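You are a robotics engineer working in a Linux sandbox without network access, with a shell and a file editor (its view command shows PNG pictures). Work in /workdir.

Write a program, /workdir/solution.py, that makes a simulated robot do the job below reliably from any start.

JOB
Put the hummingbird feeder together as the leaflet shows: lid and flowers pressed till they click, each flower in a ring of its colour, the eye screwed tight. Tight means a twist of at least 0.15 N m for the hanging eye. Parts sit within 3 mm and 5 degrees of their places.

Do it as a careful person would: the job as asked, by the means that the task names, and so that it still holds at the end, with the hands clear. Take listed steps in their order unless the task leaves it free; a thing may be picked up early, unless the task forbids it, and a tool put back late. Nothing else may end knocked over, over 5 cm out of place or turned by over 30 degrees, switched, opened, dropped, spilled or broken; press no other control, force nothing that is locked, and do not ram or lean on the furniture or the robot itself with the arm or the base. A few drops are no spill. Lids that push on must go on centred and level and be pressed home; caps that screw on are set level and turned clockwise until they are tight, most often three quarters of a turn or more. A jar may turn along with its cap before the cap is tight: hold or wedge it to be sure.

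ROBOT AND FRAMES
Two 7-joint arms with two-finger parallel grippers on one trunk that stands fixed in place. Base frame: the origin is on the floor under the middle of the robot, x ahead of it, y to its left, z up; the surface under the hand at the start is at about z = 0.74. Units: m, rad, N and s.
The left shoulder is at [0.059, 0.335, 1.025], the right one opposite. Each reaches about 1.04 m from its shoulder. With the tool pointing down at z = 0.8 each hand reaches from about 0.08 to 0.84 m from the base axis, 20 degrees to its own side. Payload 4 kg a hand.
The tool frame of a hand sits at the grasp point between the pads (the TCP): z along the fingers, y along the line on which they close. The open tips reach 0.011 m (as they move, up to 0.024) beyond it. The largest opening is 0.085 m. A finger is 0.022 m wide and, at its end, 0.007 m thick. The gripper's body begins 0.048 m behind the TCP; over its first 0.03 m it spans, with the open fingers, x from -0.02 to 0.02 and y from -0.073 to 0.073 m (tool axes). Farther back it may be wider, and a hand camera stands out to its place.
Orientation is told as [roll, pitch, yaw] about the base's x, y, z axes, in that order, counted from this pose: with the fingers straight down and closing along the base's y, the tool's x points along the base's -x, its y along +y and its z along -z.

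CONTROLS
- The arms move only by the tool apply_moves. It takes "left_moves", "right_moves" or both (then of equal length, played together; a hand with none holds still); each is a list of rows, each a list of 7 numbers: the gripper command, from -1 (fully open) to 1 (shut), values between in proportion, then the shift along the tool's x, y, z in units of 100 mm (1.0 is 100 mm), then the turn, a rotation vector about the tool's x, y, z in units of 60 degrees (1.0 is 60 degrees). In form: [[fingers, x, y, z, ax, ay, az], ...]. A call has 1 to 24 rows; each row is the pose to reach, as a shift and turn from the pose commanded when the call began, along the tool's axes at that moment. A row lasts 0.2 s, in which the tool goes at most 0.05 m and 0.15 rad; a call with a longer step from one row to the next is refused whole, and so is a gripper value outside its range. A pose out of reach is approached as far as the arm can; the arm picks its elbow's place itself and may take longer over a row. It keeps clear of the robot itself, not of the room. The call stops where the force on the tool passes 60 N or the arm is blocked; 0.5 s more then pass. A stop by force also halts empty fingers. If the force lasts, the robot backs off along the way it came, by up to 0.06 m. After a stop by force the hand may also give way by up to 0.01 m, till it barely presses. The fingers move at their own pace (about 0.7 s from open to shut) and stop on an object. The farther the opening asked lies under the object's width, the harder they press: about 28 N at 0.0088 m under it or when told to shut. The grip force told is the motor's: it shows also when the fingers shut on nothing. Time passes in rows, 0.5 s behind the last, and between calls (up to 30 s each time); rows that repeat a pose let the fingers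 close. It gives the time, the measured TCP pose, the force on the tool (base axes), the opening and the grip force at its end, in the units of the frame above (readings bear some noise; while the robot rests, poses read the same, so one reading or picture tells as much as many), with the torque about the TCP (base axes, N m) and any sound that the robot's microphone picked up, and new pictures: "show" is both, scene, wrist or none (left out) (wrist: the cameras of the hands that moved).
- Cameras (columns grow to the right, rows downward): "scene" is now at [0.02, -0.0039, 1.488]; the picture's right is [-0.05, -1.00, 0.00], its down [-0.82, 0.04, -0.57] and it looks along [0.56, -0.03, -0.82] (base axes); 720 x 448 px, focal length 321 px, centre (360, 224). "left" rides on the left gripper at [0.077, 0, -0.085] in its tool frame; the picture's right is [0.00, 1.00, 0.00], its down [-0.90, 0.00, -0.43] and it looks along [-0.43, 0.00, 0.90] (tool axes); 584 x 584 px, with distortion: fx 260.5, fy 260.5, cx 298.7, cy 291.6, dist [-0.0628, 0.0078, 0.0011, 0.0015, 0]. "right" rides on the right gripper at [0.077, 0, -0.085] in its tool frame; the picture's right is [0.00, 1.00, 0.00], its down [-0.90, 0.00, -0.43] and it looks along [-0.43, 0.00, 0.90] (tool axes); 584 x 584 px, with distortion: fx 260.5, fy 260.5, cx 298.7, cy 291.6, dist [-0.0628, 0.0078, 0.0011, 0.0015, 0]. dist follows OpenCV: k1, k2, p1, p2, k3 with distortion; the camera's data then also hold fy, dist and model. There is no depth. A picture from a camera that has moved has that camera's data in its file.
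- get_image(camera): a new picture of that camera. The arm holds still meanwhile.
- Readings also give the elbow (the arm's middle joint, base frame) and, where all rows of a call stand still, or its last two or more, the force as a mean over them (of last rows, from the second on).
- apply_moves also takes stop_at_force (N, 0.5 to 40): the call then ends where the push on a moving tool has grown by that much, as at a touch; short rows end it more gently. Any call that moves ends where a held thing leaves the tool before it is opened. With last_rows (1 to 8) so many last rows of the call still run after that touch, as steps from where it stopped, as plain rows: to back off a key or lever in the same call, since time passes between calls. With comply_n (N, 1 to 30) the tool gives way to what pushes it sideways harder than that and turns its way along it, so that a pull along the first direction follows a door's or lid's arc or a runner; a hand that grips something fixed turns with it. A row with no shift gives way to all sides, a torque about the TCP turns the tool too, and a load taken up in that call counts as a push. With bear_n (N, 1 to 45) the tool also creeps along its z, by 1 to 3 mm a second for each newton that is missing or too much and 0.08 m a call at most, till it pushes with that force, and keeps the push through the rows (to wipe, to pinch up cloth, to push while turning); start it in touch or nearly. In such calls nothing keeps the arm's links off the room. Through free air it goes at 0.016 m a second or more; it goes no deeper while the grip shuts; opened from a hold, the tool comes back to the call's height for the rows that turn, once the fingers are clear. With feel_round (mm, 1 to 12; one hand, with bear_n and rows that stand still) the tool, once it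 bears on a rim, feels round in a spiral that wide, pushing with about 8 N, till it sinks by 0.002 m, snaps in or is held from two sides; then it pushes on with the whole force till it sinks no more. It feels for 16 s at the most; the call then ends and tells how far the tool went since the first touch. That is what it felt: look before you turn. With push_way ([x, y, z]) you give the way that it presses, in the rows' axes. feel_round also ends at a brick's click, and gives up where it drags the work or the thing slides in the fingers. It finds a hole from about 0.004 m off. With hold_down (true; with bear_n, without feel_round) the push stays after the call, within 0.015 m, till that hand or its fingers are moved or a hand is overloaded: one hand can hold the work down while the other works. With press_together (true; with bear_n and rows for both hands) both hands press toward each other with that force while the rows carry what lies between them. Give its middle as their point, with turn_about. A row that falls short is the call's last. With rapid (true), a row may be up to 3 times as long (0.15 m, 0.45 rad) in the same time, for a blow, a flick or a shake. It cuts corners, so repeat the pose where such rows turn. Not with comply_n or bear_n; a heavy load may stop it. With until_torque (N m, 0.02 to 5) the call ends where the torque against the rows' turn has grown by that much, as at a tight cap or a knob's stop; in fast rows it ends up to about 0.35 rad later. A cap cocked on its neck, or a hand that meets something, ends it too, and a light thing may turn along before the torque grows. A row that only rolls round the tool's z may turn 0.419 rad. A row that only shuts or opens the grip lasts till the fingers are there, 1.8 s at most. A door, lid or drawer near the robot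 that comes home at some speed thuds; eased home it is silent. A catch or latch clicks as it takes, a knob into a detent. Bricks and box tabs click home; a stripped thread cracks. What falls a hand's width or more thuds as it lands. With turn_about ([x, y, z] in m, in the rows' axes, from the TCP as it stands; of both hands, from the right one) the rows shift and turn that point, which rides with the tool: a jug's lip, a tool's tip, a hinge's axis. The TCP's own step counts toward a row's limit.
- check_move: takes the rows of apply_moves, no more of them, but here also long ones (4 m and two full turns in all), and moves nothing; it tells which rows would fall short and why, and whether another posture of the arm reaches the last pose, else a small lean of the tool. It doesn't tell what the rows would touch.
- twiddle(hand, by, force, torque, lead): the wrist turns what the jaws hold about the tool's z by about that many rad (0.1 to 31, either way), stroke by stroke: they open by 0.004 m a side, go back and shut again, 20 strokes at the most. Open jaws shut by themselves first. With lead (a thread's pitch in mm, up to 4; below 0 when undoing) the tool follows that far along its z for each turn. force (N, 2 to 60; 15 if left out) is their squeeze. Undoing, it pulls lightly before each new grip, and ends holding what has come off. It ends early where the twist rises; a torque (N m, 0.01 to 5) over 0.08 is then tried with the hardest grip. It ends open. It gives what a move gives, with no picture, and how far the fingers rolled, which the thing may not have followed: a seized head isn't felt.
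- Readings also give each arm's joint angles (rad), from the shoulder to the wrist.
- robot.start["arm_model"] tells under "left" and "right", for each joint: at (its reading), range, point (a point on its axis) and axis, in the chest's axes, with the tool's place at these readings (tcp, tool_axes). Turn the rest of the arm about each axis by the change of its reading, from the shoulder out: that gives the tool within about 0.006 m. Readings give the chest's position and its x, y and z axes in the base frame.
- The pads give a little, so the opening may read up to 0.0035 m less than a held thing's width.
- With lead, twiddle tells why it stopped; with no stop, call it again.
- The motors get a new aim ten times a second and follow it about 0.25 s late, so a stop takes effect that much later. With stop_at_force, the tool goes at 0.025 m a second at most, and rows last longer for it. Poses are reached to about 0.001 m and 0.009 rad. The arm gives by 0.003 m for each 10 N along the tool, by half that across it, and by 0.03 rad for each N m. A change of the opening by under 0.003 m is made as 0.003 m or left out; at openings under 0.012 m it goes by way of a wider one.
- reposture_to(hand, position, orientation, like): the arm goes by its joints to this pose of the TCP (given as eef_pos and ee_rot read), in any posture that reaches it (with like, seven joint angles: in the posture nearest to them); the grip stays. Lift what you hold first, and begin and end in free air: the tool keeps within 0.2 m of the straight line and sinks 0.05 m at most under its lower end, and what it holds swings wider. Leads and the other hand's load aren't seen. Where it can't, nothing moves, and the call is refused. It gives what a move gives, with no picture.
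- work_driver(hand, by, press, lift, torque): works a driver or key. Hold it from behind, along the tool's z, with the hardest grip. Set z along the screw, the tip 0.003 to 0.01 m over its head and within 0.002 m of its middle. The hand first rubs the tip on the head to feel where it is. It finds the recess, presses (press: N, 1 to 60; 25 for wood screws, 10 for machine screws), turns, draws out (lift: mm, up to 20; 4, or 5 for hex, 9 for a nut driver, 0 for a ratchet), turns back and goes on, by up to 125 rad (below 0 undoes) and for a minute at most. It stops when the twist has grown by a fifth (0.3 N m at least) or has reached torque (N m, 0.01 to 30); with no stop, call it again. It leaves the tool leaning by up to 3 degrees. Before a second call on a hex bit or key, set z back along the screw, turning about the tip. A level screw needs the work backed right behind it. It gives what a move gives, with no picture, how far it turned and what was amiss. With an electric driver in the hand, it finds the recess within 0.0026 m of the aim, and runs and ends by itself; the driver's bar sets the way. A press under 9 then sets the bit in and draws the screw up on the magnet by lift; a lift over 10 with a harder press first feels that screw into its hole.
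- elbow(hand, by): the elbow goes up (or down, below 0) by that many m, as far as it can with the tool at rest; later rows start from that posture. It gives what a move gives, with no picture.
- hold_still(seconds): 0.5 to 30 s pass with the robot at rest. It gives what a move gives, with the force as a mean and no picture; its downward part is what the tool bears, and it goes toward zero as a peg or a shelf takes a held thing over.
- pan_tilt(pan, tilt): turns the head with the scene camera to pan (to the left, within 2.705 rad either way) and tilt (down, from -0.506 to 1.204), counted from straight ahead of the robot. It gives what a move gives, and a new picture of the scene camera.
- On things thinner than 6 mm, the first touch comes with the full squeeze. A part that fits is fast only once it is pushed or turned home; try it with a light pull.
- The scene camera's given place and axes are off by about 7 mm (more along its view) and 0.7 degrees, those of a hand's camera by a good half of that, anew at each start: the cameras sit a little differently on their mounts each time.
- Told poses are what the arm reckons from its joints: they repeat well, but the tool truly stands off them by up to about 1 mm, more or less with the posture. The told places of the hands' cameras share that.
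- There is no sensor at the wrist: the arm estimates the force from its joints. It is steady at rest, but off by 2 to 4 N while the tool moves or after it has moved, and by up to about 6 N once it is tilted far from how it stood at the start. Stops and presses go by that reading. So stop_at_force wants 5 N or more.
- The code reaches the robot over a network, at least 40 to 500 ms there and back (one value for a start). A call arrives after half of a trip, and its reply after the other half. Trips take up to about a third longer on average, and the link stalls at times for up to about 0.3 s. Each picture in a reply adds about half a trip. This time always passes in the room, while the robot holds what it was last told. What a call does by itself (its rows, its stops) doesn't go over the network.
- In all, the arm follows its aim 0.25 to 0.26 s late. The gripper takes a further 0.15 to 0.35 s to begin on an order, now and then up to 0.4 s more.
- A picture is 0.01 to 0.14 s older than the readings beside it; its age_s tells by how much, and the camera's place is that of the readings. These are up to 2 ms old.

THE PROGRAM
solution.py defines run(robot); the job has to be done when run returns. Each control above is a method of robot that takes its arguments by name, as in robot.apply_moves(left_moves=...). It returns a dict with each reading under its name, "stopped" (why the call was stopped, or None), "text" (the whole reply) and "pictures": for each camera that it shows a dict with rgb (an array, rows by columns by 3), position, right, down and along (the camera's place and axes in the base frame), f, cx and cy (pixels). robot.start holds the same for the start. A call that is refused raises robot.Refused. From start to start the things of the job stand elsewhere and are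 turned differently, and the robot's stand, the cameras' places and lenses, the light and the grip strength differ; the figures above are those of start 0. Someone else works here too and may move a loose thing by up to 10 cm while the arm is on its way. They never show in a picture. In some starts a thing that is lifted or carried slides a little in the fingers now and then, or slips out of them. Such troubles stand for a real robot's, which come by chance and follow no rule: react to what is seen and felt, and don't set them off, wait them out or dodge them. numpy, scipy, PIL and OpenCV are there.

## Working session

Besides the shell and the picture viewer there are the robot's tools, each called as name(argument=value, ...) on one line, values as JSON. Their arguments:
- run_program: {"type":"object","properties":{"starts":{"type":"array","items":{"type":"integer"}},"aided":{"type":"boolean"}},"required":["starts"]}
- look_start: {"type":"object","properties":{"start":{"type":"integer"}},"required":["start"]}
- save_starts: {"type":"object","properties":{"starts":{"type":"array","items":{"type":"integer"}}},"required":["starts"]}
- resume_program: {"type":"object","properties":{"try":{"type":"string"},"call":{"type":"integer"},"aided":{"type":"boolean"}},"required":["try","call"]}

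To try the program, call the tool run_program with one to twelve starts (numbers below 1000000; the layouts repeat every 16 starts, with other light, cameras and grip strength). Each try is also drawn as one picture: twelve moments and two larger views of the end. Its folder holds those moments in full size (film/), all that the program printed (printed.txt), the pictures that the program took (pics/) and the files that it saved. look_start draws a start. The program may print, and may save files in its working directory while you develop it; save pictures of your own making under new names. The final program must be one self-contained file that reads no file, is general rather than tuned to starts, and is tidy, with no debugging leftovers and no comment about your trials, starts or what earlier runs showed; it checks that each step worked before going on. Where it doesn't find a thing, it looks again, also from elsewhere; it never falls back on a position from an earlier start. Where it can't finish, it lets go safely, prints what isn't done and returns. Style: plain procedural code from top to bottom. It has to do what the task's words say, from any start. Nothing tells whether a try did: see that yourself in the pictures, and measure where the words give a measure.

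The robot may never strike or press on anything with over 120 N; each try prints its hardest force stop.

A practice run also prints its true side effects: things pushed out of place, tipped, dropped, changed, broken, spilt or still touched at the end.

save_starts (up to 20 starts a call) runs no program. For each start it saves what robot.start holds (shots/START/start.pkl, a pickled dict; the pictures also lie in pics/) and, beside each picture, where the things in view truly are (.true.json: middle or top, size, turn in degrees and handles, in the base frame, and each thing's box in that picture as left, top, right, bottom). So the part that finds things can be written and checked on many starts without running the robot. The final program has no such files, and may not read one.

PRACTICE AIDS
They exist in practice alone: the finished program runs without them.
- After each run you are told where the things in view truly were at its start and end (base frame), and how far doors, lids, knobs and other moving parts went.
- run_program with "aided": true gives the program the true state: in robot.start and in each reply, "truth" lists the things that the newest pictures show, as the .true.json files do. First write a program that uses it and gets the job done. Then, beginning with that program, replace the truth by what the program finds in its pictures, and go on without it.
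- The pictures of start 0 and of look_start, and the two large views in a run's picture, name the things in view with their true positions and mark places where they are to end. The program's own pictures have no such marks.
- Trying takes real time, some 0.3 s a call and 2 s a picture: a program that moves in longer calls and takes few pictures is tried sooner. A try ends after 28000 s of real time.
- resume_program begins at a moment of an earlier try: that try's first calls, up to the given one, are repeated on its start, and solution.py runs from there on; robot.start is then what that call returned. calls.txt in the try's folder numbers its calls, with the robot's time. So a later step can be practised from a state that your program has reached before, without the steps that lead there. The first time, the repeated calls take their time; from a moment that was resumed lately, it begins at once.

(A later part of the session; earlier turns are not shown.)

```bash
cd /workdir && cat src/50_finding.py src/60_planning.py
```

```text
# ---------------------------------------------------------------- finding the parts

def calibrate(hand, lid):
    """Works out how the hand's camera truly sits on its mount, from pictures of the lid taken from all round."""
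    middle, views, sightings, first = lid[:3, 3], [], [], None
    for turn, lean, higher, back, left in ((-1.4, 0.68, 0, 0.1, 0), (-1.4, 0.1, 0, -0.04, 0), (-0.5, 0.3, 0.13, 0, 0.1),
                                           (0, 0.68, 0, 0, 0), (0, 0.68, 0, 0.1, -0.1), (0.5, 0.3, 0.13, 0.1, 0),
                                           (1.4, 0.1, 0, -0.04, 0), (1.4, 0.68, 0, 0.1, 0)):
        ways = [(6 * abs(off), [camera_over(middle, LOOKING_Z + higher,
                                            tool_pose(middle, outward(hand, middle) + turn + off, lean), back, left)])
                for off in np.arange(-1.2, 1.3, 0.3)]
        if min(effort(hand, *poses) for _, poses in ways) < 8:
            travel_easiest(hand, ways)
            set_opening(hand, FULL_OPENING)
            views.append(look(hand))
            own = rough_lid(views[-1], middle[2])
            first = own if first is None else first
            own = own @ frame(rotvec=np.rint(bearing_of((inv(own) @ first)[:3, 0]) / SIXTH) * SIXTH * UP)
            sightings += port_sightings(views[-1], own).values()
    if len(sightings) < 20:
        raise Trouble(f"the {hand} camera saw too little of the lid")
    leeway = np.array([0.02, 0.02, 0.001, 0.005, 0.005, 0.1] + 3 * [0.005] + 3 * [0.006])

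    def errors(shares):
        change = shares * leeway
        for view in views:
            view.pose = view.told @ frame(change[6:9], change[9:])
        return np.append(misses(nudged(first, change[:6]), sightings), 0.5 * shares)

    shares = least_squares(errors, np.zeros(12), loss="soft_l1", f_scale=0.7).x
    if np.percentile(np.abs(errors(shares)), 90) > 1.3:
        raise Trouble(f"the lid didn't lie still for the {hand} camera")
    bot.mount[hand] = frame(*(shares * leeway)[6:].reshape(2, 3))
    bot.calibrated.append(hand)


def to_do():
    return list((Counter(STEPS) - Counter(kind for kind, _ in bot.fitted)).elements())


def loose(kind, pose, doubt=0.0):
    """A part that isn't fitted yet. The doubt is how far from above it the camera was that placed it."""
    return SimpleNamespace(kind=kind, pose=pose, doubt=doubt)


def known(kind):
    return [thing for thing in bot.things if thing.kind == kind]


def forget(*things):
    bot.things = [other for other in bot.things if all(other is not thing for thing in things)]


def family(kind):
    return "bright" if kind in FLOWERS + ("eye",) else kind


def is_spurious(view, kind, place):
    """Whether a small thing that seems to be there is in truth a piece of the feeder or of a large part.
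    What lies on the feeder is only believed from straight above it."""
    on_lid = frame(on_level(view, place, LID_TOP + 0.005))
    if bot.fitted and apart(on_lid, bot.feeder) < 0.085:
        ports = ports_of(bot.feeder, 0)[list(bot.ports)]
        return (apart(view.pose, bot.feeder) > 0.03 or apart(on_lid, bot.feeder) < 0.022
                or any(apart(on_lid, frame(port)) < 0.008 for port in ports))
    return any(apart(thing.pose, frame(place)) < LARGE[thing.kind][3] + 0.008
               for thing in bot.things if thing.kind in LARGE and (thing.kind != "perch" or kind == "spacer"))


def note(view):
    """Adds the small parts that the picture shows to those known. The view from most nearly above counts."""
    for kind, place in spot_small(view):
        if kind in to_do() and not is_spurious(view, kind, place):
            seen = loose(kind, resting(kind, np.append(place[:2], TABLE)), apart(view.pose, frame(place)))
            twins = [thing for thing in bot.things if family(thing.kind) == family(kind)
                     and norm((middle_of(thing.kind, thing.pose) - place)[:2]) < 0.024]
            if all(seen.doubt < twin.doubt for twin in twins):
                forget(*twins)
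                bot.things.append(seen)


def survey(wide=False):
    """Looks over the table from above, and notes afresh where the feeder and the loose parts are."""
    spots = [(0.42, -0.2), (0.64, -0.2), (0.64, 0.1), (0.64, 0.36), (0.42, 0.36), (0.42, 0.1)]
    if wide:
        spots = [(0.28, -0.1), (0.36, -0.4), (0.66, -0.42), (0.53, -0.1), (0.72, -0.1),
                 (0.72, 0.22), (0.66, 0.48), (0.36, 0.48), (0.53, 0.22), (0.28, 0.22)]
    views = []
    for spot in spots:
        point = np.append(spot, TABLE)
        hand = nearer_hand(point)
        ways = [(abs(turn), [camera_over(point, TABLE + 0.36, tool_pose(point, turn, 0.35))]) for turn in (0, -1, 1)]
        travel_easiest(hand, ways)
        set_opening(hand, FULL_OPENING)
        views.append(look(hand))
    bot.things = []
    for kind in LARGE:
        (place, clarity), view = max(((spot_large(view, kind), view) for view in views), key=lambda seen: seen[0][1])
        if clarity > 0.3 and (kind in to_do() or not bot.fitted):
            bot.things.append(loose(kind, frame(place)))
        if clarity > 0.3 and kind == "lid" and not known("dish"):
            place = on_level(view, place + RING[0] * UP, LID_TOP)
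            if apart(frame(place), bot.feeder) > 0.02:
                bot.feeder = shifted(bot.feeder, (place - bot.feeder[:3, 3]) * [1, 1, 0])
    for view in views:
        note(view)
    bot.surveyed = True


def close_views(point):
    """Two close pictures of the point: from straight above, and at a slant."""
    hand = nearer_hand(point) if nearer_hand(point) in bot.calibrated else bot.calibrated[0]
    ways = []
    for turn, lean, slant in product(np.arange(-1.2, 1.3, 0.4), (0.45, FULL_LEAN),
                                     ((0.14, 0), (0.06, 0.13), (0.06, -0.13))):
        pose = tool_pose(point, outward(hand, point) + turn, lean)
        ways.append((abs(turn) + lean + 5 * abs(slant[1]),
                     [camera_over(point, LOOKING_Z, pose, *slant), camera_over(point, LOOKING_Z, pose)]))
    _, above = travel_easiest(hand, ways)
    set_opening(hand, FULL_OPENING)
    view = look(hand)
    go(hand, above)
    return look(hand), view


def examine_large(views, thing):
    """The pose of the dish, lid or perch; None if it isn't under the camera, and then its place is corrected."""
    place, clarity = spot_large(views[0], thing.kind)
    if clarity < 0.3:
        raise Trouble(f"the {thing.kind} isn't where it was")
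    thing.pose = frame(place)
    if apart(thing.pose, views[0].pose) > 0.025:
        return None
    if thing.kind == "dish":
        return measure_dish(views[0])
    if thing.kind == "lid":
        return measure_lid(views, TABLE, ANY_POSE)[0]
    return measure_perch(views[0], match_perch(views, place))


def is_built_in(kind, pose):
    """Whether a small part in that pose would be inside the feeder, and so can't be a loose one."""
    middle = frame(middle_of(kind, pose))
    sunk = apart(middle, bot.feeder) < 0.07 and points_of(kind, pose)[:, 2].min() < LID_TOP - 0.006
    return bool(bot.fitted) and (sunk or any(apart(middle, bot.feeder @ other) < 0.014 for _, other in bot.fitted))


def examine_small(views, thing):
    """The pose of a small part, whose kind may be corrected; None if no loose part is there."""
    kinds = [kind for kind in dict.fromkeys(to_do()) if family(kind) == family(thing.kind)]
    fits = [(*match_small(views, kind, middle_of(thing.kind, thing.pose)), kind) for kind in kinds]
    pose, score, kind = max(fits, key=lambda fit: fit[1])
    if score < 0.72 or is_built_in(kind, pose):
        return None
    if kind in FLOWERS:
        kind = flower_shown(views, pose)
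        if hole_area(tones(views[0], apply(pose, 0.016 * UP), 45, 0.001), 45, 45) >= BORE:
            return None
    thing.kind = kind
    return pose


def examine(thing):
    """Measures a loose part from close by. Returns whether it is there."""
    for _ in range(3):
        views = close_views(middle_of(thing.kind, thing.pose))
        pose = (examine_large if thing.kind in LARGE else examine_small)(views, thing)
        if pose is not None or thing.kind not in LARGE:
            break
    if pose is None:
        forget(thing)
        if apart(thing.pose, bot.feeder) < 0.15:
            bot.last_place = thing.pose
    else:
        points = points_of(thing.kind, pose)
        above, pitch = points[:, 2].min() - TABLE, max(np.ptp(points[:, 0]), 0.027) / 50
        amid_table = tones(views[0], middle_of(thing.kind, pose), 45, pitch)["table"].mean() > 0.35
        on_table = above < (0.008 if amid_table else 0.0025)
        thing.pose, thing.doubt = shifted(pose, -above * on_table * UP), 0
    note(views[0])
    return pose is not None


def misses_at(thing):
    return sum(apart(thing.pose, pose) < 0.025 for pose in bot.missed)


def is_hemmed_in(thing):
    """Whether a part lies under the feeder's edge, or has proved to be too near it for the fingers."""
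    points = points_of(thing.kind, thing.pose)
    radii = norm(points[points[:, 2] < LID_TOP - 0.012, :2] - bot.feeder[:2, 3], axis=1)
    edge = LARGE["lid" if "perch" in to_do() else "perch"][3]
    return bool(bot.fitted) and radii.min(initial=1) < edge + 0.005 + 0.015 * misses_at(thing)


def find(kind):
    """A loose part of that kind, measured from close by. Where none is known, the table is searched again.
    None if there is none to be seen."""
    def drawback(thing):
        return apart(thing.pose, bot.feeder) + 0.2 * misses_at(thing) + (thing.kind != kind)

    examined = []
    for search in ("known", "near", "wide"):
        if search != "known":
            survey(wide=search == "wide")
        while True:
            likely = [thing for thing in bot.things
                      if (thing.kind == kind or search == "wide" and family(thing.kind) == family(kind))
                      and all(apart(thing.pose, pose) > 0.02 for pose in examined)
                      and norm(thing.pose[:2, 3] - shoulder(nearer_hand(thing.pose[:3, 3]))[:2]) < 0.88]
            if not likely:
                break
            thing = min(likely, key=drawback)
            examined.append(thing.pose)
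            if examine(thing) and thing.kind == kind:
                return thing
    return None


def follow_perch(view):
    """Notes by how much the fitted perch is turned from where it belongs."""
    seat = shifted(bot.feeder, (PARTS["perch"].seat - PARTS["lid"].seat) * UP)
    turn, clarity = spokes(view, seat)
    if clarity > 0.3:
        bot.askew = wrapped(turn - SIXTH / 2, THIRD)
        perch = inv(bot.feeder) @ seat @ frame(rotvec=turn * UP)
        bot.fitted = [(kind, perch if kind == "perch" else pose) for kind, pose in bot.fitted]


def look_at_feeder():
    """Measures the feeder from close by, and notes what its ports hold and how the perch is turned.
    Returns the pictures."""
    for _ in range(3):
        views = close_views(bot.feeder[:3, 3])
        bot.ports = measure_feeder(views[0])
        if apart(views[0].pose, bot.feeder) < 0.02:
            bot.fitted = [(kind, pose) for kind, pose in bot.fitted
                          if kind not in FLOWERS or bot.ports.get(port_at(pose), True)]
            if bot.fitted:
                note(views[0])
            if "perch" not in to_do():
                follow_perch(views[0])
            return views
    raise Trouble("the feeder doesn't stay put")


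def find_on_feeder(kind):
    """The pose of a part of that kind that shows in or near its seat but isn't counted as fitted; else None."""
    views = look_at_feeder()
    seat = frame(np.append(bot.feeder[:2, 3], TABLE + PARTS[kind].seat))
    if kind in FLOWERS:
        counted = [port_at(pose) for fitted, pose in bot.fitted if fitted == kind]
        ports = [port for port, full in bot.ports.items() if full and FLOWERS[port % 2] == kind and port not in counted]
        return frame(ports_of(seat @ frame(rotvec=rotvec_of(bot.feeder)), 0)[ports[0]]) if ports else None
    if kind == "lid":
        return bot.feeder if measure_lid(views, seat[2, 3], ANY_POSE)[0][2, 3] > seat[2, 3] - 0.01 else None
    if kind == "spacer":
        return seat if shows_spacer(views, seat) else None
    if kind == "eye":
        return match_eye(views)
    pose = measure_perch(views[0], seat) if kind == "perch" else measure_round(views, kind, seat, ANY_SHIFT)
    return pose if pose is not None and apart(pose, seat) < 0.005 and pose[2, 3] > seat[2, 3] - 0.008 else None


# ---------------------------------------------------------------- planning

def grip_pose(kind, bearing, lean):
    """The tool's pose in the part's own frame, for taking it by its upper end."""
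    part = PARTS[kind]
    inset = 0.009 * np.sin(lean)
    pose = tool_pose(np.zeros(3), bearing, lean)
    on_axis = apply(pose, [-inset, 0, finger_reach(part.width)])
    return shifted(pose, (part.corner + (0.011 - inset) * np.sin(lean)) * UP - on_axis)


def tips_on(point, bearing, lean, opening):
    """The tool's pose with the lowest edge of the finger tips at the point."""
    tool = tool_pose(np.zeros(3), bearing, lean)
    return shifted(tool, point - apply(tool, [-0.011 * np.sign(lean), 0, finger_reach(opening)]))


def cross_grips(thing, height, width, onward):
    """The options for taking a part that doesn't stand upright from above, at that height on its axis,
    given what each hand costs later on."""
    point, axis = apply(thing.pose, height * UP), thing.pose[:3, 2]
    lowest, options = points_of(thing.kind, thing.pose)[:, 2].min(), []
    for bearing, lean, roll in product(ALL_ROUND if axis[2] < -0.9 else [bearing_of(-axis), bearing_of(axis)],
                                       (0, 0.3, -0.3), (0, 0.25, -0.25)):
        tool = frame(rotvec=roll * heading(bearing)) @ tool_pose(np.zeros(3), bearing, lean)
        tool = shifted(tool, point - apply(tool, (finger_reach(width) - 0.007) * UP))
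        short = max(lowest + 0.0025 - hand_points(tool, width + GAPE)[:, 2].min(), 0)
        extra = 3 * abs(lean) + 8 * abs(roll) + 40 * (tool[:2, 0] @ axis[:2] > 0.4)
        options += [(extra + cost, hand, inv(thing.pose) @ shifted(tool, short * UP)) for hand, cost in onward.items()]
    return options


def seats_of(kind):
    """The poses in which a part of that kind would sit right, at any turn that it may have."""
    places = [bot.feeder[:3, 3]]
    if kind in FLOWERS:
        places = [place for port, place in enumerate(ports_of(bot.feeder, 0))
                  if FLOWERS[port % 2] == kind and not bot.ports.get(port)]
    turns = bearing_of(bot.feeder[:3, 0]) + (SIXTH / 2 + THIRD * np.arange(3) if kind == "perch" else ALL_ROUND)
    return [frame(np.append(place[:2], TABLE + PARTS[kind].seat), turn * UP) for place, turn in product(places, turns)]


def obstacles(but=None):
    """Points on the loose parts, on the feeder as far as it is built, and on the bounds of the work area."""
    points = [points_of(thing.kind, thing.pose) for thing in bot.things if thing is not but]
    points.append(points_of("dish", shifted(bot.feeder, -PARTS["lid"].seat * UP)))
    points += [points_of(kind, bot.feeder @ pose) for kind, pose in bot.fitted]
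    return np.vstack(points + bot.bounds)


def work_area():
    """Points on a fence round the parts: what stands beyond them and to their sides isn't known."""
    places = np.array([thing.pose[:2, 3] for thing in bot.things])
    (far, left), right = places.max(axis=0), places[:, 1].min()
    return np.array([[(far + 0.03 + 0.55 * height, left - step, TABLE + height),
                      (far - step / 2, left + 0.09, TABLE + height),
                      (far - step / 2, right - 0.12, TABLE + height)]
                     for height, step in product(np.arange(0.02, 0.16, 0.012), np.arange(0, 1, 0.012))]).reshape(-1, 3)


def way_to(kind, tool):
    """The poses that the tool passes through to put a part in its seat; for the eye, a stroke of the wrist too."""
    turns = (0, np.pi / 2, np.pi) if kind == "eye" else (0,)
    return [shifted(tool, max(0.92 - tool[2, 3], 0) * UP)] + [tool @ frame(rotvec=turn * UP) for turn in turns]


def strain(hand, way, opening, *groups, floor=TABLE):
    """The cost of coming straight down to a pose: hard postures count, and near misses of the groups of points."""
    cost, pose = effort(hand, *way), way[1]
    if not np.isfinite(cost) or hand_points(pose, opening)[:, 2].min() < floor + 0.0005:
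        return np.inf
    cost += 4 * max(0.05 - SIDE[hand] * pose[1, 3], 0) + abs(pose[2, 0]) * (1 - np.cos(bearing_of(pose[:3, 0])))
    for points in groups:
        gap = min(clearance(shifted(pose, height * UP), opening, points) for height in (0, 0.02, 0.04, 0.07))
        cost += 25 * max(1 - gap / 0.008, 0) ** 2
    return cost


def best_seat(hand, kind, grip):
    """The least cost of putting a part that is held so into a seat, and that seat."""
    around = obstacles()
    return min(((strain(hand, way_to(kind, seat @ grip), PARTS[kind].width + RELEASE, around), seat)
                for seat in seats_of(kind)), key=lambda option: option[0], default=(np.inf, None))


def seat_costs(kind):
    """For each hand and lean of the grip, the cost of seating the part. The cost has a limit, since a part that
    can't be seated as it is held can be put down nearer and taken again."""
    return {(hand, lean): min(best_seat(hand, kind, grip_pose(kind, PARTS[kind].bearings[0], lean))[0], 40)
            + 2 * (FULL_LEAN - lean)
            for hand, lean in product(bot.calibrated, (0,) if kind == "eye" else (FULL_LEAN, 0.35, 0))}


def easiest_grip(thing, options, width, stays=False):
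    """Of the options, each an extra cost, a hand and a grip, the hand and the grip that are easiest; None if all are
    out of reach. A part that stays is in its seat already, and is only taken to be turned."""
    around, itself = obstacles(but=thing), points_of(thing.kind, thing.pose)
    costs = [cost + strain(hand, way_to(thing.kind if stays else None, thing.pose @ grip), width + GAPE, around, itself,
                           floor=itself[:, 2].min()) for cost, hand, grip in options]
    return options[np.argmin(costs)][1:] if np.isfinite(min(costs)) else None


def top_grips(thing, onward):
    """The options for taking a part by its upper end, given what each hand and lean cost later on."""
    grips = [(cost, hand, grip_pose(thing.kind, bearing, lean))
             for (hand, lean), cost in onward.items() for bearing in PARTS[thing.kind].bearings]
    return [(cost + 10 * abs((thing.pose @ grip)[2, 1]), hand, grip) for cost, hand, grip in grips]


def drawn_back(tool):
    return tool @ frame([0, 0, -0.09])


def effort_aloft(hand, tool):
    """The cost of a pose in the air between the arms, reached along the tool's own axis."""
    if hand_points(drawn_back(tool), 0.04)[:, 2].min() < ROD_TOP + 0.03:
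        return np.inf
    return effort(hand, drawn_back(tool), tool)


def plan_pass(giver, onward):
    """Where in the air the part is passed on, and the grip with which the other hand takes it."""
    taker, held = OTHER[giver], bot.held[giver]
    part = PARTS[held.kind]
    offers = []
    for x, swing, slope, spin in product((0.45, 0.55), (0, -0.5, 0.5), (0.6, 0.9, 1.2, 1.5), ALL_ROUND[::2]):
        tipped = frame(rotvec=(-SIDE[taker] * slope, 0, 0))
        offer = frame([x, 0, TRAVEL_Z], swing * UP) @ tipped @ frame(rotvec=spin * UP)
        offers.append((effort_aloft(giver, offer @ inv(held.pose)), offer))
    giver_points = hand_points(inv(held.pose), width_of(giver))
    grips = []
    for (hand, lean), bearing in product(onward, part.bearings):
        if hand == taker:
            grip = grip_pose(held.kind, bearing, lean)
            gap = clearance(grip, part.width + GAPE, giver_points)
            crossed = abs((held.pose @ grip)[1, 1])
            grips.append((onward[hand, lean] + 25 * max(1 - gap / 0.008, 0) ** 2 + 5 * crossed, grip))
    offers = [(cost + 4 * (straight_way(giver, drawn_back(offer @ inv(held.pose))) is None), offer)
              for cost, offer in sorted(offers, key=lambda offer: offer[0])[:60]]
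    options = [(cost + extra + effort_aloft(taker, offer @ grip), offer, grip)
               for cost, offer in offers for extra, grip in sorted(grips, key=lambda grip: grip[0])[:6]]
    cost, offer, grip = min(options, key=lambda option: option[0])
    if not np.isfinite(cost):
        raise Trouble(f"the {held.kind} can't be passed to the {taker} hand")
    return offer, grip
```

```bash
cd /workdir && cat src/70_handling.py src/80_steps.py
```

```text
# ---------------------------------------------------------------- handling

def descend(hand, tool, force=7, beyond=0.0):
    """Goes down gently to the pose, or so far beyond it, and stops at a touch. Returns how far above the pose the
    tool then is. A brush from the side also stops the tool, so it goes on for as long as it gets any farther."""
    while True:
        before = pose_of(hand)[2, 3]
        stopped = move(hand, shifted(tool, -beyond * UP), step=0.005, stop_at_force=force)
        above = pose_of(hand)[2, 3] - tool[2, 3]
        if not stopped or above < 0.002 or before - pose_of(hand)[2, 3] < 0.001:
            return above


def shut_on(hand, kind, pose, width, tilt=0.0):
    """Shuts the fingers on a part that has that pose in the tool's frame, and checks that they have it."""
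    set_opening(hand, 0)
    if abs(width_of(hand) - width + 0.001) > 0.004:
        set_opening(hand, width + GAPE)
        raise Trouble(f"the {hand} hand didn't get the {kind}")
    bot.held[hand] = SimpleNamespace(kind=kind, pose=pose, width=width, tilt=tilt)


def let_go(hand):
    bot.held[hand] = None
    set_opening(hand, width_of(hand) + RELEASE)


def look_again(hand, thing):
    """A last look at a part from just above, since it may have been moved."""
    views, leeway = [look(hand)], np.array([0.003, 0.003, 0, 0, 0, 0])
    if thing.kind not in FLOWERS and PARTS[thing.kind].mark and tilt_of(thing.pose) < 0.5:
        pose = measure_round(views, thing.kind, thing.pose, 3 * leeway)
    else:
        evidence = evidence_of(views, thing.kind, middle_of(thing.kind, thing.pose), 0.0005)
        pose, score = refined(evidence, thing.kind, thing.pose, leeway)
        pose = pose if score > 0.6 else None
    if pose is None or apart(pose, thing.pose) > 0.006:
        raise Trouble(f"the {thing.kind} is no longer where it was")
    thing.pose = pose


def take_hold(hand, thing, grip, width, tilt=0.0):
    bot.missed.append(thing.pose)
    travel(hand, *way_to(None, thing.pose @ grip))
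    set_opening(hand, width + GAPE)
    go(hand, shifted(thing.pose @ grip, 0.06 * UP))
    look_again(hand, thing)
    tool = thing.pose @ grip
    go(hand, shifted(tool, 0.04 * UP), tolerance=0.0006)
    above = descend(hand, tool)
    if above > 0.003:
        bot.bounds.append(apply(pose_of(hand), box_points(hand_boxes(width + GAPE)[[0, 3]], 2).reshape(-1, 3)))
        raise Trouble(f"the {hand} hand met something beside the {thing.kind}")
    shut_on(hand, thing.kind, inv(shifted(tool, above * UP)) @ thing.pose, width, tilt)
    bot.missed.pop()
    forget(thing)


def pass_on(giver, offer, grip):
    """The other hand takes the part over in the air."""
    taker, held = OTHER[giver], bot.held[giver]
    offering, taking = offer @ inv(held.pose), offer @ grip
    travel(giver, drawn_back(offering), offering)
    travel(taker, drawn_back(taking), taking, alone=False)
    set_opening(taker, PARTS[held.kind].width + GAPE + 0.004)
    go(giver, offering, tolerance=0.0007)
    try:
        go(taker, shifted(taking, 0.035 * offer[:3, 2]), tolerance=0.0007)
        go(taker, taking, step=0.005, stop_at_force=8)
        shut_on(taker, held.kind, inv(grip), PARTS[held.kind].width)
        let_go(giver)
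    finally:
        empty = giver if bot.held[taker] else taker
        move(empty, drawn_back(pose_of(empty)))
        park(empty)


def pick_up(thing, options, width, tilt=0.0):
    """Picks a part up with the easiest of the options. Returns the hand that has it; None if it is out of reach."""
    choice = easiest_grip(thing, options, width)
    if choice is None:
        return None
    hand, grip = choice
    take_hold(hand, thing, grip, width, tilt)
    go(hand, shifted(pose_of(hand), 0.03 * UP), step=0.01)
    rise(hand)
    return hand


def fetch(thing):
    """Takes a part by its upper end, and returns the hand that has it. One that lies on its side or on its head is
    picked up by its foot and passed on. One that can't be reached so is only moved, to be taken from its new place."""
    part, onward, tilt = PARTS[thing.kind], seat_costs(thing.kind), tilt_of(thing.pose)
    by_foot = part.rests[min(part.rests, key=lambda rest: abs(np.radians(rest) - tilt))]
    if by_foot:
        passing = {hand: min(cost for (taker, _), cost in onward.items() if taker != hand) for hand in HANDS}
        giver = pick_up(thing, cross_grips(thing, *by_foot, passing), by_foot[1], tilt)
        if giver:
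            pass_on(giver, *plan_pass(giver, onward))
            return OTHER[giver]
    else:
        hand = pick_up(thing, top_grips(thing, onward), part.width)
        if hand:
            return hand
        if tilt > 0.5:
            pick_up(thing, cross_grips(thing, part.corner + 0.005, part.width, dict.fromkeys(HANDS, 0)), part.width, tilt)
    raise Trouble(f"the {thing.kind} is out of reach as it lay")


def measure_hold(hand, view):
    """Corrects where the held part sits in the fingers, and for the perch also how it is turned."""
    held, tool = bot.held[hand], pose_of(hand)
    pose, mark = tool @ held.pose, PARTS[held.kind].mark
    if mark:
        expected = apply(pose, mark[0] * UP)
        centre, clarity = round_centre(unmasked(view), expected, *mark[1:], 0.007)
        if clarity > 0.45:
            pose = shifted(pose, centre - expected)
    if held.kind == "perch":
        turn, clarity = spokes(unmasked(view), pose)
        if clarity > 0.3:
            pose = pose @ frame(rotvec=wrapped(turn, THIRD) * UP)
    held.pose = inv(tool) @ pose
    if held.kind in FLOWERS and flower_shown([unmasked(view)], pose) != held.kind:
        raise Trouble(f"what the {hand} hand holds isn't a {held.kind}")


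def nearest_seat(kind, pose):
    return min(seats_of(kind), key=lambda seat: apart(seat, pose) + 0.01 * norm(rotvec_of(inv(seat) @ pose)))


def follow_feeder(view):
    """Brings the feeder's pose up to date from a picture that may show only a part of it."""
    if bot.fitted:
        bot.ports.update({port: True for port, full in measure_feeder(view).items() if full})
    else:
        lid = shifted(measure_dish(view), PARTS["lid"].seat * UP)
        bot.feeder = lid if apart(lid, bot.feeder) > 0.005 else bot.feeder


def ways_past_feeder(hand, way, farther):
    """Ways that first take the hand's camera to where it sees the feeder past the held part, each with an extra
    cost for what stays hidden."""
    view, outline = look(hand), apply(bot.feeder, np.vstack([r * heading(ALL_ROUND) for r in (0.04, 0.055, 0.07)]))
    least = (0.23 if bot.held[hand].kind == "lid" else 0.11) - 0.25 * (FULL_LEAN - np.arcsin(way[0][2, 0]))
    for turn, extra in product(np.arange(-1.5, 1.6, 0.5), (0, 0.05, 0.1)):
        aside = (max(least, 0) + farther + extra) * heading(turn)
        pose = camera_over(bot.feeder[:3, 3], apply(way[0], CAMERA_IN_TOOL)[2], way[0], *aside[:2])
        seen = sample(view.image, project(view, apply(pose_of(hand) @ inv(pose), outline + RING[0] * UP))[None])
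        yield abs(turn) + 40 * extra + 15 * (1 - seen[..., 3].mean()), [pose] + way


def aim_at_seat(hand):
    """Carries the held part to the feeder, and measures both from there. Returns the tool's pose for the seat."""
    held = bot.held[hand]
    for farther in (0, 0.01, 0.04, 0.07):
        cost, seat = best_seat(hand, held.kind, inv(held.pose))
        if not np.isfinite(cost):
            raise Trouble(f"the {hand} hand can't reach a free seat for the {held.kind}")
        travel_easiest(hand, list(ways_past_feeder(hand, way_to(held.kind, seat @ inv(held.pose)), farther)))
        view = look(hand)
        measure_hold(hand, view)
        if tried(follow_feeder, view) and seats_of(held.kind) and apart(nearest_seat(held.kind, seat), seat) < 0.015:
            return nearest_seat(held.kind, seat) @ inv(held.pose)
    raise Trouble("the feeder can't be measured")


def lower(hand, tool):
    """Lowers the held part over the rod or into its port until it touches. Returns how far above its seat it is."""
    part = PARTS[bot.held[hand].kind]
    entry = shifted(tool, (part.entry + 0.007) * UP)
    go(hand, shifted(tool, (ROD_TOP + 0.02 - TABLE - part.seat) * UP))
    if descend(hand, entry) < 0.002:
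        go(hand, entry, tolerance=0.0003)
    return descend(hand, tool, beyond=0.008)


def feel_for_hole(hand, tool):
    """Feels round until the held part slips on. Returns the tool's pose for the seat, as corrected by that."""
    rest(hand, 4, bear_n=8, feel_round=4, push_way=(-pose_of(hand)[2, :3]).tolist())
    bot.aim[hand] = pose_of(hand)
    return shifted(tool, (pose_of(hand) - tool)[:3, 3] * [1, 1, 0])


def put_in_seat(hand):
    """Seats the held part, presses it home if it is to click, and lets go. Returns whether it is surely home."""
    kind = bot.held[hand].kind
    part = PARTS[kind]
    for _ in range(3):
        tool = aim_at_seat(hand)
        bot.sounds = ""
        above = lower(hand, tool)
        if -0.004 < above - part.entry < 0.01:
            tool = feel_for_hole(hand, tool)
            above = descend(hand, tool, beyond=0.008)
        if -0.006 < above < part.entry - 0.004:
            for force in (part.click, 1.6 * part.click):
                if part.click and "snap" not in bot.sounds:
                    above = descend(hand, shifted(tool, -0.006 * UP), force, beyond=0.008) - 0.006
            let_go(hand)
            rise(hand)
            return "snap" in bot.sounds if part.click else above < 0.0025
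        rise(hand)
    raise Trouble(f"the {kind} doesn't go into its seat")


def press_home(kind, seat):
    """Presses on a part in its seat with the finger tips, astride the rod. Returns whether it ends at its height."""
    part = PARTS[kind]
    opening, around = 0.0 if kind in FLOWERS else part.width - 0.007, obstacles()
    top = np.append(seat[:2, 3], TABLE + part.seat + np.vstack(SHAPES[kind])[:, 2].max())
    options = [(hand, way_to(None, tips_on(top, bearing, 0 if kind in FLOWERS else 0.35, opening)))
               for hand, bearing in product(bot.calibrated, ALL_ROUND)]
    hand, way = min(options, key=lambda option: strain(*option, opening, around))
    travel(hand, *way)
    set_opening(hand, opening)
    go(hand, shifted(way[1], (ROD_TOP + 0.01 - top[2]) * UP), tolerance=0.0005)
    above = descend(hand, way[1], beyond=0.008)
    if part.click and -0.006 < above < 0.01:
        above = descend(hand, shifted(way[1], -0.008 * UP), 1.6 * part.click, beyond=0.008) - 0.008
    rise(hand)
    return abs(above) < 0.003


def pinch_and_move(point, width, bearings, shifts):
    """Pinches a thin piece of the feeder, with the finger tips at the point or on what lies just under it.
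    Then takes it through the shifts, each a motion in the base frame, and lets go."""
    opening, around = width + GAPE, obstacles()
    options = [(hand, way_to(None, tips_on(point, bearing, 0, width))) for hand, bearing in product(HANDS, bearings)]
    hand, way = min(options, key=lambda option: strain(*option, opening, around))
    travel(hand, *way)
    set_opening(hand, opening)
    go(hand, shifted(way[1], 0.02 * UP), tolerance=0.0006)
    above = descend(hand, way[1], 5)
    if above > 0.003:
        raise Trouble(f"the {hand} hand met something on the feeder")
    tool = shifted(way[1], (max(above, 0) + 0.0005) * UP)
    go(hand, tool)
    set_opening(hand, 0)
    if abs(width_of(hand) - width) < 0.004:
        for shift in shifts:
            move(hand, shift @ tool, step=0.005, stop_at_force=10)
    let_go(hand)
    rise(hand)


def shift_feeder(bearing):
    """Takes the feeder by the tip of its rod, and sets it down a little farther along that bearing."""
    look_at_feeder()
    lift, step = 0.004 * UP, ROOM * heading(bearing)
    pinch_and_move(np.append(bot.feeder[:2, 3], ROD_TOP - 0.008), 0.007, ALL_ROUND,
                   [frame(lift), frame(lift + step), frame(step)])
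    bot.feeder = shifted(bot.feeder, step)


def straighten_perch():
    """Turns the perch by a spoke until its spokes lie midway between the flowers."""
    for _ in range(3):
        if abs(bot.askew) > np.radians(2):
            bearings = bearing_of(bot.feeder[:3, 0]) + SIXTH / 2 + bot.askew + THIRD * np.arange(3)
            spoke = min(bearings, key=lambda bearing: abs(wrapped(bearing - np.pi)))
            turns = np.linspace(0, -bot.askew, int(abs(bot.askew) / 0.1) + 2)[1:]
            pinch_and_move(np.append((bot.feeder[:3, 3] + 0.075 * heading(spoke))[:2], LID_TOP), 0.005,
                           (spoke, spoke + np.pi),
                           [bot.feeder @ frame(rotvec=turn * UP) @ inv(bot.feeder) for turn in turns])
            look_at_feeder()
    if abs(bot.askew) > MOST_ASKEW:
        raise Trouble("the perch can't be turned straight")


def find_free(kind):
    """A loose part of that kind with room round it. The feeder is moved away from one that it hems in. Where none
    is found, the feeder may hide it, and is moved a little to each side in turn, first away from its last place."""
    thing = find(kind)
    if thing is None:
        if bot.fitted:
            shift_feeder(bearing_of((bot.feeder - bot.last_place)[:3, 3]) + next(bot.sides))
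        raise Trouble(f"no {kind} is to be seen")
    if is_hemmed_in(thing):
        shift_feeder(bearing_of(bot.feeder[:3, 3] - middle_of(kind, thing.pose)))
        raise Trouble(f"the {kind} lay too near the feeder")
    return thing


def put_down(hand):
    """Sets the held part down on a free spot of the table, where both hands can reach it if there is room."""
    held, around = bot.held[hand], obstacles()
    radius = norm(np.vstack(SHAPES[held.kind]), axis=1).max()
    spots = [np.array([x, y, TABLE]) for x, y in product(np.arange(0.32, 0.61, 0.04), np.arange(-0.28, 0.4, 0.04))]
    spots.sort(key=lambda spot: 10 * max(radius + 0.04 - norm((around - spot)[:, :2], axis=1).min(), 0)
               + norm(spot[:2] - [0.45, 0]))
    for spot in spots:
        poses = [resting(held.kind, spot, held.tilt, turn) for turn in ALL_ROUND]
        ways = [way_to(None, pose @ inv(held.pose)) for pose in poses]
        costs = [strain(hand, way, width_of(hand) + RELEASE, around) for way in ways]
        if min(costs) < 15:
            way = travel_easiest(hand, list(zip(costs, ways)))
            descend(hand, way[1], 6, beyond=0.005)
            let_go(hand)
            return rise(hand)
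    raise Trouble(f"there is no room to put the {held.kind} down")


# ---------------------------------------------------------------- the eye

def hold_feeder(hand):
    """Presses the feeder onto the table. The fingers come in from the side, onto the heads of two flowers."""
    tops, opening, ways = ports_of(bot.feeder, 0.0235), PORT_CIRCLE - 0.007, []
    for between, turn in product((tops + np.roll(tops, 1, axis=0)) / 2, (0, -0.2, 0.2)):
        tool = tips_on(between, bearing_of(between - bot.feeder[:3, 3]) + turn, -0.9, opening)
        above = shifted(tool, 0.018 * UP)
        ways.append((8 * abs(turn), [above @ frame([0, 0, -0.13]), above, tool]))
    set_opening(hand, opening)
    _, above, tool = travel_easiest(hand, ways, alone=False)
    go(hand, above, tolerance=0.001)
    if abs(descend(hand, tool, beyond=0.008)) > 0.005:
        raise Trouble("the fingers didn't land on the flowers")
    rest(hand, 8, bear_n=30, hold_down=True, push_way=(-tool[2, :3]).tolist())


def release_feeder(hand):
    bot.aim[hand] = pose_of(hand)
    if pose_of(hand)[2, 3] < ROD_TOP:
        move(hand, shifted(pose_of(hand), 0.03 * UP), step=0.01)
        move(hand, pose_of(hand) @ frame([0, 0, -0.13]))
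    park(hand)


def roll(hand, angle, step, lead=THREAD_PITCH, **options):
    """Turns the tool about its own axis, clockwise from above, following the thread.
    Returns whether a rising twist stopped it."""
    turns = np.linspace(0, angle, int(abs(angle) / step) + 2)[1:]
    stopped = play(hand, [(lead * turn / (2 * np.pi) * UP, turn * UP) for turn in turns], **options)
    bot.aim[hand] = pose_of(hand)
    return "torque" in str(stopped)


def half_turn(hand, idle):
    """Turns the eye on by half a turn at most: briskly while it runs free, and in small steps where a twist is felt.
    Returns whether it is tight. That goes by the mean of several readings, since each one is noisy, less what the
    arm reads while the eye runs free."""
    start, twists, felt = pose_of(hand), [], False
    for _ in range(60):
        left = np.pi / 2 - wrapped(bearing_of((inv(start) @ pose_of(hand))[:3, 0]) - np.pi / 2)
        if left < 0.04:
            break
        if felt:
            roll(hand, 0.05, 0.1)
            twists.append(twist_of(hand) - idle)
            if len(twists) >= 5 and np.mean(twists[-5:]) > TIGHT:
                return True
            felt = len(twists) < 5 or np.mean(twists[-5:]) > TIGHT / 4
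        else:
            felt, twists = roll(hand, left, 0.2, until_torque=TIGHT), []
    return False


def screw_down(hand):
    """Turns the eye until it is tight, taking a new grip after each half turn."""
    start, idle = pose_of(hand), [0.0]
    for stroke in range(1, 21):
        if half_turn(hand, np.median(idle)):
            return
        idle.append(twist_of(hand))
        set_opening(hand, 0.045)
        roll(hand, -np.pi, 0.4, lead=0)
        go(hand, shifted(start, -min(stroke, 12) * THREAD_PITCH / 2 * UP), tolerance=0.0006)
        set_opening(hand, 0)
        if not 0.002 < width_of(hand) < 0.012:
            raise Trouble("the eye is no longer between the fingers")
    raise Trouble("the eye turns without getting tight")


def fit_eye(pose):
    """Sets the eye on the rod, unless it stands there in that pose already, and screws it tight."""
    if pose is None:
        hand = fetch(find_free("eye"))
        tool = aim_at_seat(hand)
        above = lower(hand, tool)
        if not -0.006 < above < 0.014:
            raise Trouble("the eye doesn't meet the rod")
    else:
        thing, above = loose("eye", pose), 0
        choice = easiest_grip(thing, top_grips(thing, {(hand, 0): 0 for hand in HANDS}), PARTS["eye"].width, stays=True)
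        if choice is None:
            raise Trouble("the eye is out of reach")
        hand, grip = choice
        take_hold(hand, thing, grip, PARTS["eye"].width)
    try:
        hold_feeder(OTHER[hand])
        if above > 0.0005:
            descend(hand, feel_for_hole(hand, tool), beyond=0.008)
        bot.held[hand] = None
        screw_down(hand)
    finally:
        if pose is not None or not bot.held[hand]:
            let_go(hand)
        release_feeder(OTHER[hand])
    rise(hand)
    pose = find_on_feeder("eye")
    if pose is None or pose[2, 3] > TABLE + PARTS["eye"].seat - 0.0025:
        raise Trouble("the eye doesn't show screwed down on the rod")
    if abs(bot.askew) > MOST_ASKEW:
        raise Trouble("the perch has turned")
    bot.fitted.append(("eye", inv(bot.feeder) @ pose))


# ---------------------------------------------------------------- the steps

def get_ready():
    """Checks the hands' cameras on the lid: one while it lies on the table, the other once it is on the dish."""
    if not bot.calibrated:
        if not known("lid"):
            survey(wide=True)
        if not known("lid"):
            raise Trouble("no lid is to be seen")
        lid = known("lid")[0].pose
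        calibrate(nearer_hand(lid[:3, 3]), lid)
        bot.bounds.append(work_area())
    elif bot.fitted and len(bot.calibrated) == 1:
        calibrate(OTHER[bot.calibrated[0]], bot.feeder)


def settle(kind, pose, home=False):
    """Makes sure that a part which shows on the feeder sits right, and counts it as fitted if so."""
    if not home and not press_home(kind, pose):
        return False
    bot.fitted.append((kind, inv(bot.feeder) @ pose))
    if kind == "perch":
        bot.askew = wrapped(bearing_of(bot.fitted[-1][1][:3, 0]) - SIXTH / 2, THIRD)
    forget(*[thing for thing in bot.things if thing.kind not in to_do()])
    return True


def fit(kind):
    """Fits the next part. After a mishap it may be on the feeder already, so that is looked at first."""
    upset = not bot.surveyed
    if upset:
        survey()
    get_ready()
    pose = find_on_feeder(kind) if upset and not known("dish") else None
    straighten_perch()
    if kind == "eye":
        return fit_eye(pose)
    if pose is not None and settle(kind, pose):
        return
    if kind == "lid" and pose is None:
        dish = find_free("dish")
        bot.feeder = shifted(dish.pose, PARTS["lid"].seat * UP)
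        forget(dish)
    if kind in FLOWERS and pose is not None:
        bot.things.append(loose(kind, pose))
    home = put_in_seat(fetch(find_free(kind) if pose is None or kind in FLOWERS else loose(kind, pose)))
    pose = find_on_feeder(kind)
    if pose is None or not settle(kind, pose, home):
        raise Trouble(f"the {kind} doesn't sit right")


def recover():
    """Gets both hands empty and into free air after something went wrong."""
    bot.surveyed = False
    bot.aim = {hand: pose_of(hand) for hand in HANDS}
    for hand in HANDS:
        rise(hand)
    for hand in HANDS:
        if bot.held[hand]:
            put_down(hand)


def withdraw():
    """Ends with empty hands that are clear of the work. A part that found no better spot is set down where it is."""
    for hand in HANDS:
        if bot.held[hand]:
            descend(hand, shifted(pose_of(hand), (TABLE - pose_of(hand)[2, 3]) * UP), 6)
            let_go(hand)
        park(hand)


def run(robot):
    vars(bot).update(robot=robot, reply=robot.start, sounds="", held=dict.fromkeys(HANDS),
                     opening=dict.fromkeys(HANDS, FULL_OPENING), mount=dict.fromkeys(HANDS, np.eye(4)), calibrated=[],
                     surveyed=False, things=[], bounds=[], missed=[], last_place=np.eye(4),
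                     sides=cycle(np.radians([0, 180, 90, 270])),
                     feeder=frame([0.5, 0, TABLE + PARTS["lid"].seat]), fitted=[], ports={}, askew=0.0)
    bot.aim = {hand: pose_of(hand) for hand in HANDS}
    assemble()


def assemble():
    mishaps = Counter()
    while to_do() and mishaps[len(bot.fitted)] < TRIES:
        kind = to_do()[0]
        if not any(bot.held.values()) and tried(fit, kind):
            print(f"The {kind} is in place.")
        else:
            mishaps[len(bot.fitted)] += 1
            tried(recover)
    for _ in range(3):
        if tried(withdraw):
            break
    print("Not done: " + ", ".join(to_do()) + "." if to_do() else "The feeder is complete.")
```

```bash
cd /workdir && cat driver.py drops.py res.sh cases.py summ.sh ed.py
```

```text
# development driver: runs the program with logging and comparisons against the truth
import copy,traceback,os
exec(open('/workdir/dev.py').read())
exec(source())
_run=run
TRIES=globals().get('DEV_TRIES',TRIES)
G=globals()
def _truth(kind,near=None):
    for e in P.log[::-1][:3]:
        T=[t for t in e['truth'] or [] if NAMES.get(t['name'])==kind]
        if T: return min(T,key=lambda t:norm(np.array(t['centre'])-near)) if near is not None else T[0]
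def _cmp(kind,pose):
    c=apply(pose,np.array([0,0,(np.vstack(SHAPES[kind])[:,2].max())/2]))
    t=_truth(kind,c); s=f"{kind} at {c.round(3)} tilt {np.degrees(tilt_of(pose)):.0f} turn {np.degrees(bearing_of(pose[:3,0])):.0f}"
    if t: s+=f" | err {((c-t['centre'])*1000).round(1)} true tilt {t['tilt']} yaw {t['yaw']}"
    return s
def _d(tool): return 'b%d l%d'%(np.degrees(bearing_of(tool[:3,0])),np.degrees(np.arcsin(tool[2,0])))
def _wrap(name,after=None,before=None,tag=None):
    f=G[name]
    def g(*a,**k):
        old=P.tag
        if tag: P.tag=tag(*a,**k)
        if before: before(*a,**k)
        try: r=f(*a,**k)
        finally: P.tag=old
        if after:
            try: after(r,*a,**k)
            except Trouble: raise
            except Exception: traceback.print_exc()
        return r
    G[name]=g
class Done(BaseException): pass
def _state(kind):
    st={k:v for k,v in vars(bot).items() if k not in('robot','reply','sides')}
    pickle.dump(st,open(f'state_{P.n}.pkl','wb')); print(f"== #{P.n} t={bot.reply['clock']:.0f} {kind}")
    if len(bot.fitted)>=G.get('UNTIL',99): raise Done
def _examined(r,thing): print('  examine',r,_cmp(thing.kind,thing.pose))
def _ms(r,views,kind,place): print(f'     match {kind} {r[1]:.3f} tilt {np.degrees(tilt_of(r[0])):.0f} z {points_of(kind,r[0])[:,2].min():.4f}')
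def _hold(r,hand,view):
    h=bot.held[hand]; print('  held',_cmp(h.kind,pose_of(hand)@h.pose),'moved',((pose_of(hand)@h.pose-pose_of(hand)@G['_h0'])[:3,3]*1000).round(1))
def _drop(where):
    # DROPS: list of (kind, where[, dx, dy, dz]); the fingers open there once, as if the part had slipped
    def f(r,hand,*a,**k):
        for d in G.get('DROPS',[]):
            if bot.held[hand] and d[0]==bot.held[hand].kind and d[1].replace('near','aim')==where:
                G['DROPS'].remove(d)
                if d[1]=='near':  # (kind,'near',radius,bearing offset,height of the foot over the table)
                    p=pose_of(hand)@bot.held[hand].pose; b=bearing_of((p-bot.feeder)[:3,3])+d[3]
                    s=np.append((bot.feeder[:3,3]+d[2]*heading(b))[:2],TABLE+d[4])-p[:3,3]
                    move(hand,shifted(pose_of(hand),s*[1,1,0])); descend(hand,shifted(pose_of(hand),s*[0,0,1]),6)
                elif len(d)>2: go(hand,nudged(pose_of(hand),np.array((list(d[2:])+[0]*6)[:6],float)))
                print('  DROP',d,pose_of(hand)[:3,3]); h,bot.held[hand]=bot.held[hand],None
                set_opening(hand,h.width+0.006); rest(hand,3); bot.held[hand]=h; set_opening(hand,0); rest(hand,3)
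                return
    return f
def _instrument():
    _wrap('fit',before=_state)
    _wrap('survey',tag=lambda **k:'survey',after=lambda r,**k:print('  survey',k or '',[(t.kind[:6],*t.pose[:2,3].round(2).tolist()) for t in bot.things]))
    _wrap('calibrate',tag=lambda *a:'calibrate',after=lambda r,h,l:print('  mount',h,(bot.mount[h][:3,3]*1000).round(1),(rotvec_of(bot.mount[h])*1000).round(1)))
    _wrap('examine',tag=lambda t:'examine '+t.kind,after=_examined)
    _wrap('match_small',after=_ms)
    _wrap('look_again',tag=lambda h,t:'again '+t.kind,after=lambda r,h,t:print('  again',_cmp(t.kind,t.pose)))
    _wrap('take_hold',before=lambda h,t,g,*a:print('  pick',h,_d(t.pose@g)),after=lambda r,h,*a:print('  width',width_of(h)))
    _wrap('aim_at_seat',tag=lambda h:'aim '+bot.held[h].kind,after=lambda r,h:print('  aim',h,_d(r),_cmp('lid',bot.feeder) if bot.fitted else _cmp('dish',shifted(bot.feeder,-.026*UP))))
    _wrap('measure_hold',before=lambda h,v:G.update(_h0=bot.held[h].pose),after=_hold)
    _wrap('lower',after=lambda r,*a:print(f'  lower above {r*1000:.1f}'))
    _wrap('find_on_feeder',tag=lambda k:'confirm '+k,after=lambda r,k:print('  on feeder',r is not None and _cmp(k,r),''.join(str(int(bot.ports.get(p,2))) for p in range(6))))
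    _wrap('press_home',tag=lambda *a:'press',after=lambda r,*a:print('  press',r))
    _wrap('shift_feeder',tag=lambda *a:'shift',before=lambda b:print('  SHIFT',round(np.degrees(b))))
    _wrap('follow_perch',after=lambda r,v:print('  askew %.1f'%np.degrees(bot.askew)))
    _wrap('pinch_and_move',before=lambda p,w,*a:print('  PINCH',p,w))
    _wrap('pass_on',tag=lambda *a:'pass')
    _wrap('carry_to',after=lambda r,h,t:r or print('     CARRY FAILED',h,straight_way(h,t) is not None,pose_of(h)[:3,3],t[:3,3],_d(pose_of(h)),_d(t),bot.reply[h+'_joint angles']))
    _wrap('roll',after=lambda r,h,a,*x,**k:a>0 and G.setdefault('_tw',[]).append(('STOP ' if r else '' if a<.06 else '|')+'%.2f'%bot.reply[h+'_ft_torque'][2]))
    _wrap('half_turn',after=lambda r,h,i:(G.setdefault('_st',[]).append(' '.join(G.pop('_tw'))),r and print('  strokes',len(G['_st']),' '.join(G.pop('_st')),'w',width_of(h))))
    _wrap('rise',after=_drop('rise')); _wrap('aim_at_seat',after=_drop('aim')); _wrap('lower',after=_drop('lower')); _wrap('carry_to',after=_drop('carry'))
    if 'HOOK' in G: HOOK()
def _final():
    for e in P.log[::-1][:1]:
        T={}
        for t in e['truth'] or []:
            if t['name'] in NAMES: T.setdefault(NAMES[t['name']],[]).append(t)
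        if 'lid' in T:
            l=T['lid'][0]; print('FINAL',[(k[:3],round(1000*norm(np.subtract(t['centre'],l['centre'])[:2])),round(1000*t['centre'][2]),t['tilt'],*([round(wrapped(t['yaw']-l['yaw'],120))] if k=='perch' else [])) for k in T for t in T[k]])
def run(robot):
    global P
    import sys
    out=sys.stdout; sys.stdout=open('log.txt','w',buffering=1)
    if 'SETUP' in G: SETUP(np.random.default_rng(int(abs(robot.start['left_eef_pos'][0]*1e4+robot.start['right_eef_pos'][1]*1e7+robot.start['pictures']['scene']['f']*1e3))+G.get('SEED',0)))
    P=Proxy(robot,globals().get('VERBOSE',1)); P.n=globals().get('CALL',0)
    P.extra=lambda h:dict(mount=bot.mount.get(h),held=copy.deepcopy(bot.held.get(h)),feeder=bot.feeder)
    _instrument()
    try:
        if RESUME:
            vars(bot).update(askew=0.,last_place=np.eye(4),sides=cycle(np.radians([0, 180, 90, 270])))
            vars(bot).update(pickle.load(open(RESUME,'rb')),robot=P,reply=robot.start)
            if 'left_eef_pos' not in robot.start: bot.reply=P.hold_still(seconds=0.5)
            if 'LAST' in G: bot.last_place=frame(LAST)
            G.get('MAIN',assemble)()
        else: _run(P)
    except Done: pass
    finally:
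        _final(); print('cpu',time.process_time(),'clock',P.last['clock'],'calls',P.n); P.save()
        sys.stdout=out; L=open('log.txt').read().split('\n')
        print(sum('Trouble' in l for l in L),'troubles;',*[l for l in L if 'complete' in l or 'Not done' in l])
def SETUP(rng):
    kinds=list(rng.permutation(['lid','perch','spacer','moat','eye'])[:G.get('NDROP',2)])+[str(rng.choice(FLOWERS))]
    G['DROPS']=[(str(k),str(rng.choice(['rise','carry','aim']))) for k in kinds]
    print('planned',G['DROPS'])
#!/bin/bash
# res.sh RUN STATE CALL [extra]
if [ "$1" = none ]; then printf "RESUME=None\n$2\nexec(open('/workdir/driver.py').read())\n" > /workdir/solution.py
else printf "RESUME='$(ls -d /workdir/runs/$1*)/state_$2.pkl'\nCALL=${3:-$2}\n$4\nexec(open('/workdir/driver.py').read())\n" > /workdir/solution.py; fi
cat /workdir/solution.py
# cases.py "common code" RUN:CALL[:code] ... -> a stub that picks the saved state by the clock at the resumed call
import sys,re
C={}
for a in sys.argv[2:]:
    run,call,*code=a.split(':',2)
    t=[float(l.split()[1]) for l in open(f'/workdir/runs/{run}/calls.txt') if l.split()[0]==call][0]
    C[t]=(f'/workdir/runs/{run}/state_{call}.pkl',int(call),code[0] if code else '')
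open('/workdir/solution.py','w').write(f'''CASES={C!r}
def run(robot):
    G=globals(); t=min(CASES,key=lambda t:abs(t-robot.start.get('clock',-1)))
    G['RESUME'],G['CALL'],code=CASES[t]
    exec({sys.argv[1]!r},G); exec(code,G)
    exec(open('/workdir/driver.py').read(),G)
    G['run'](robot)
''')
print(list(C))
#!/bin/bash
for r in /workdir/runs/$1_*; do echo "--- $(basename $r) $(tail -1 $r/log.txt)"; grep "Trouble\|DROP\|Not done\|strokes\|Traceback\|Error\|press \|feel_round" $r/log.txt | sed 's/F \[.*{.bear_n/ /' | cut -c1-${2:-260}; grep FINAL $r/log.txt | sed "s/[', ]\+/ /g"; done
def sub(f,a,b):
    import glob
    f=glob.glob(f'/workdir/src/{f}*')[0] if f[0].isdigit() else f
    s=open(f).read(); assert s.count(a)==1,(f,s.count(a),a); open(f,'w').write(s.replace(a,b))
def func(f,name,new):
    import glob,re
    f=glob.glob(f'/workdir/src/{f}*')[0]
    s=open(f).read(); m=re.search(r'^def '+name+r'\(.*?(?=^def |^# -----|\Z)',s,re.S|re.M); assert m,name
    tail='\n\n\n' if m.group(0).endswith('\n\n\n') else '\n'
    open(f,'w').write(s[:m.start()]+(new.strip('\n')+tail if new.strip() else '')+s[m.end():])
```

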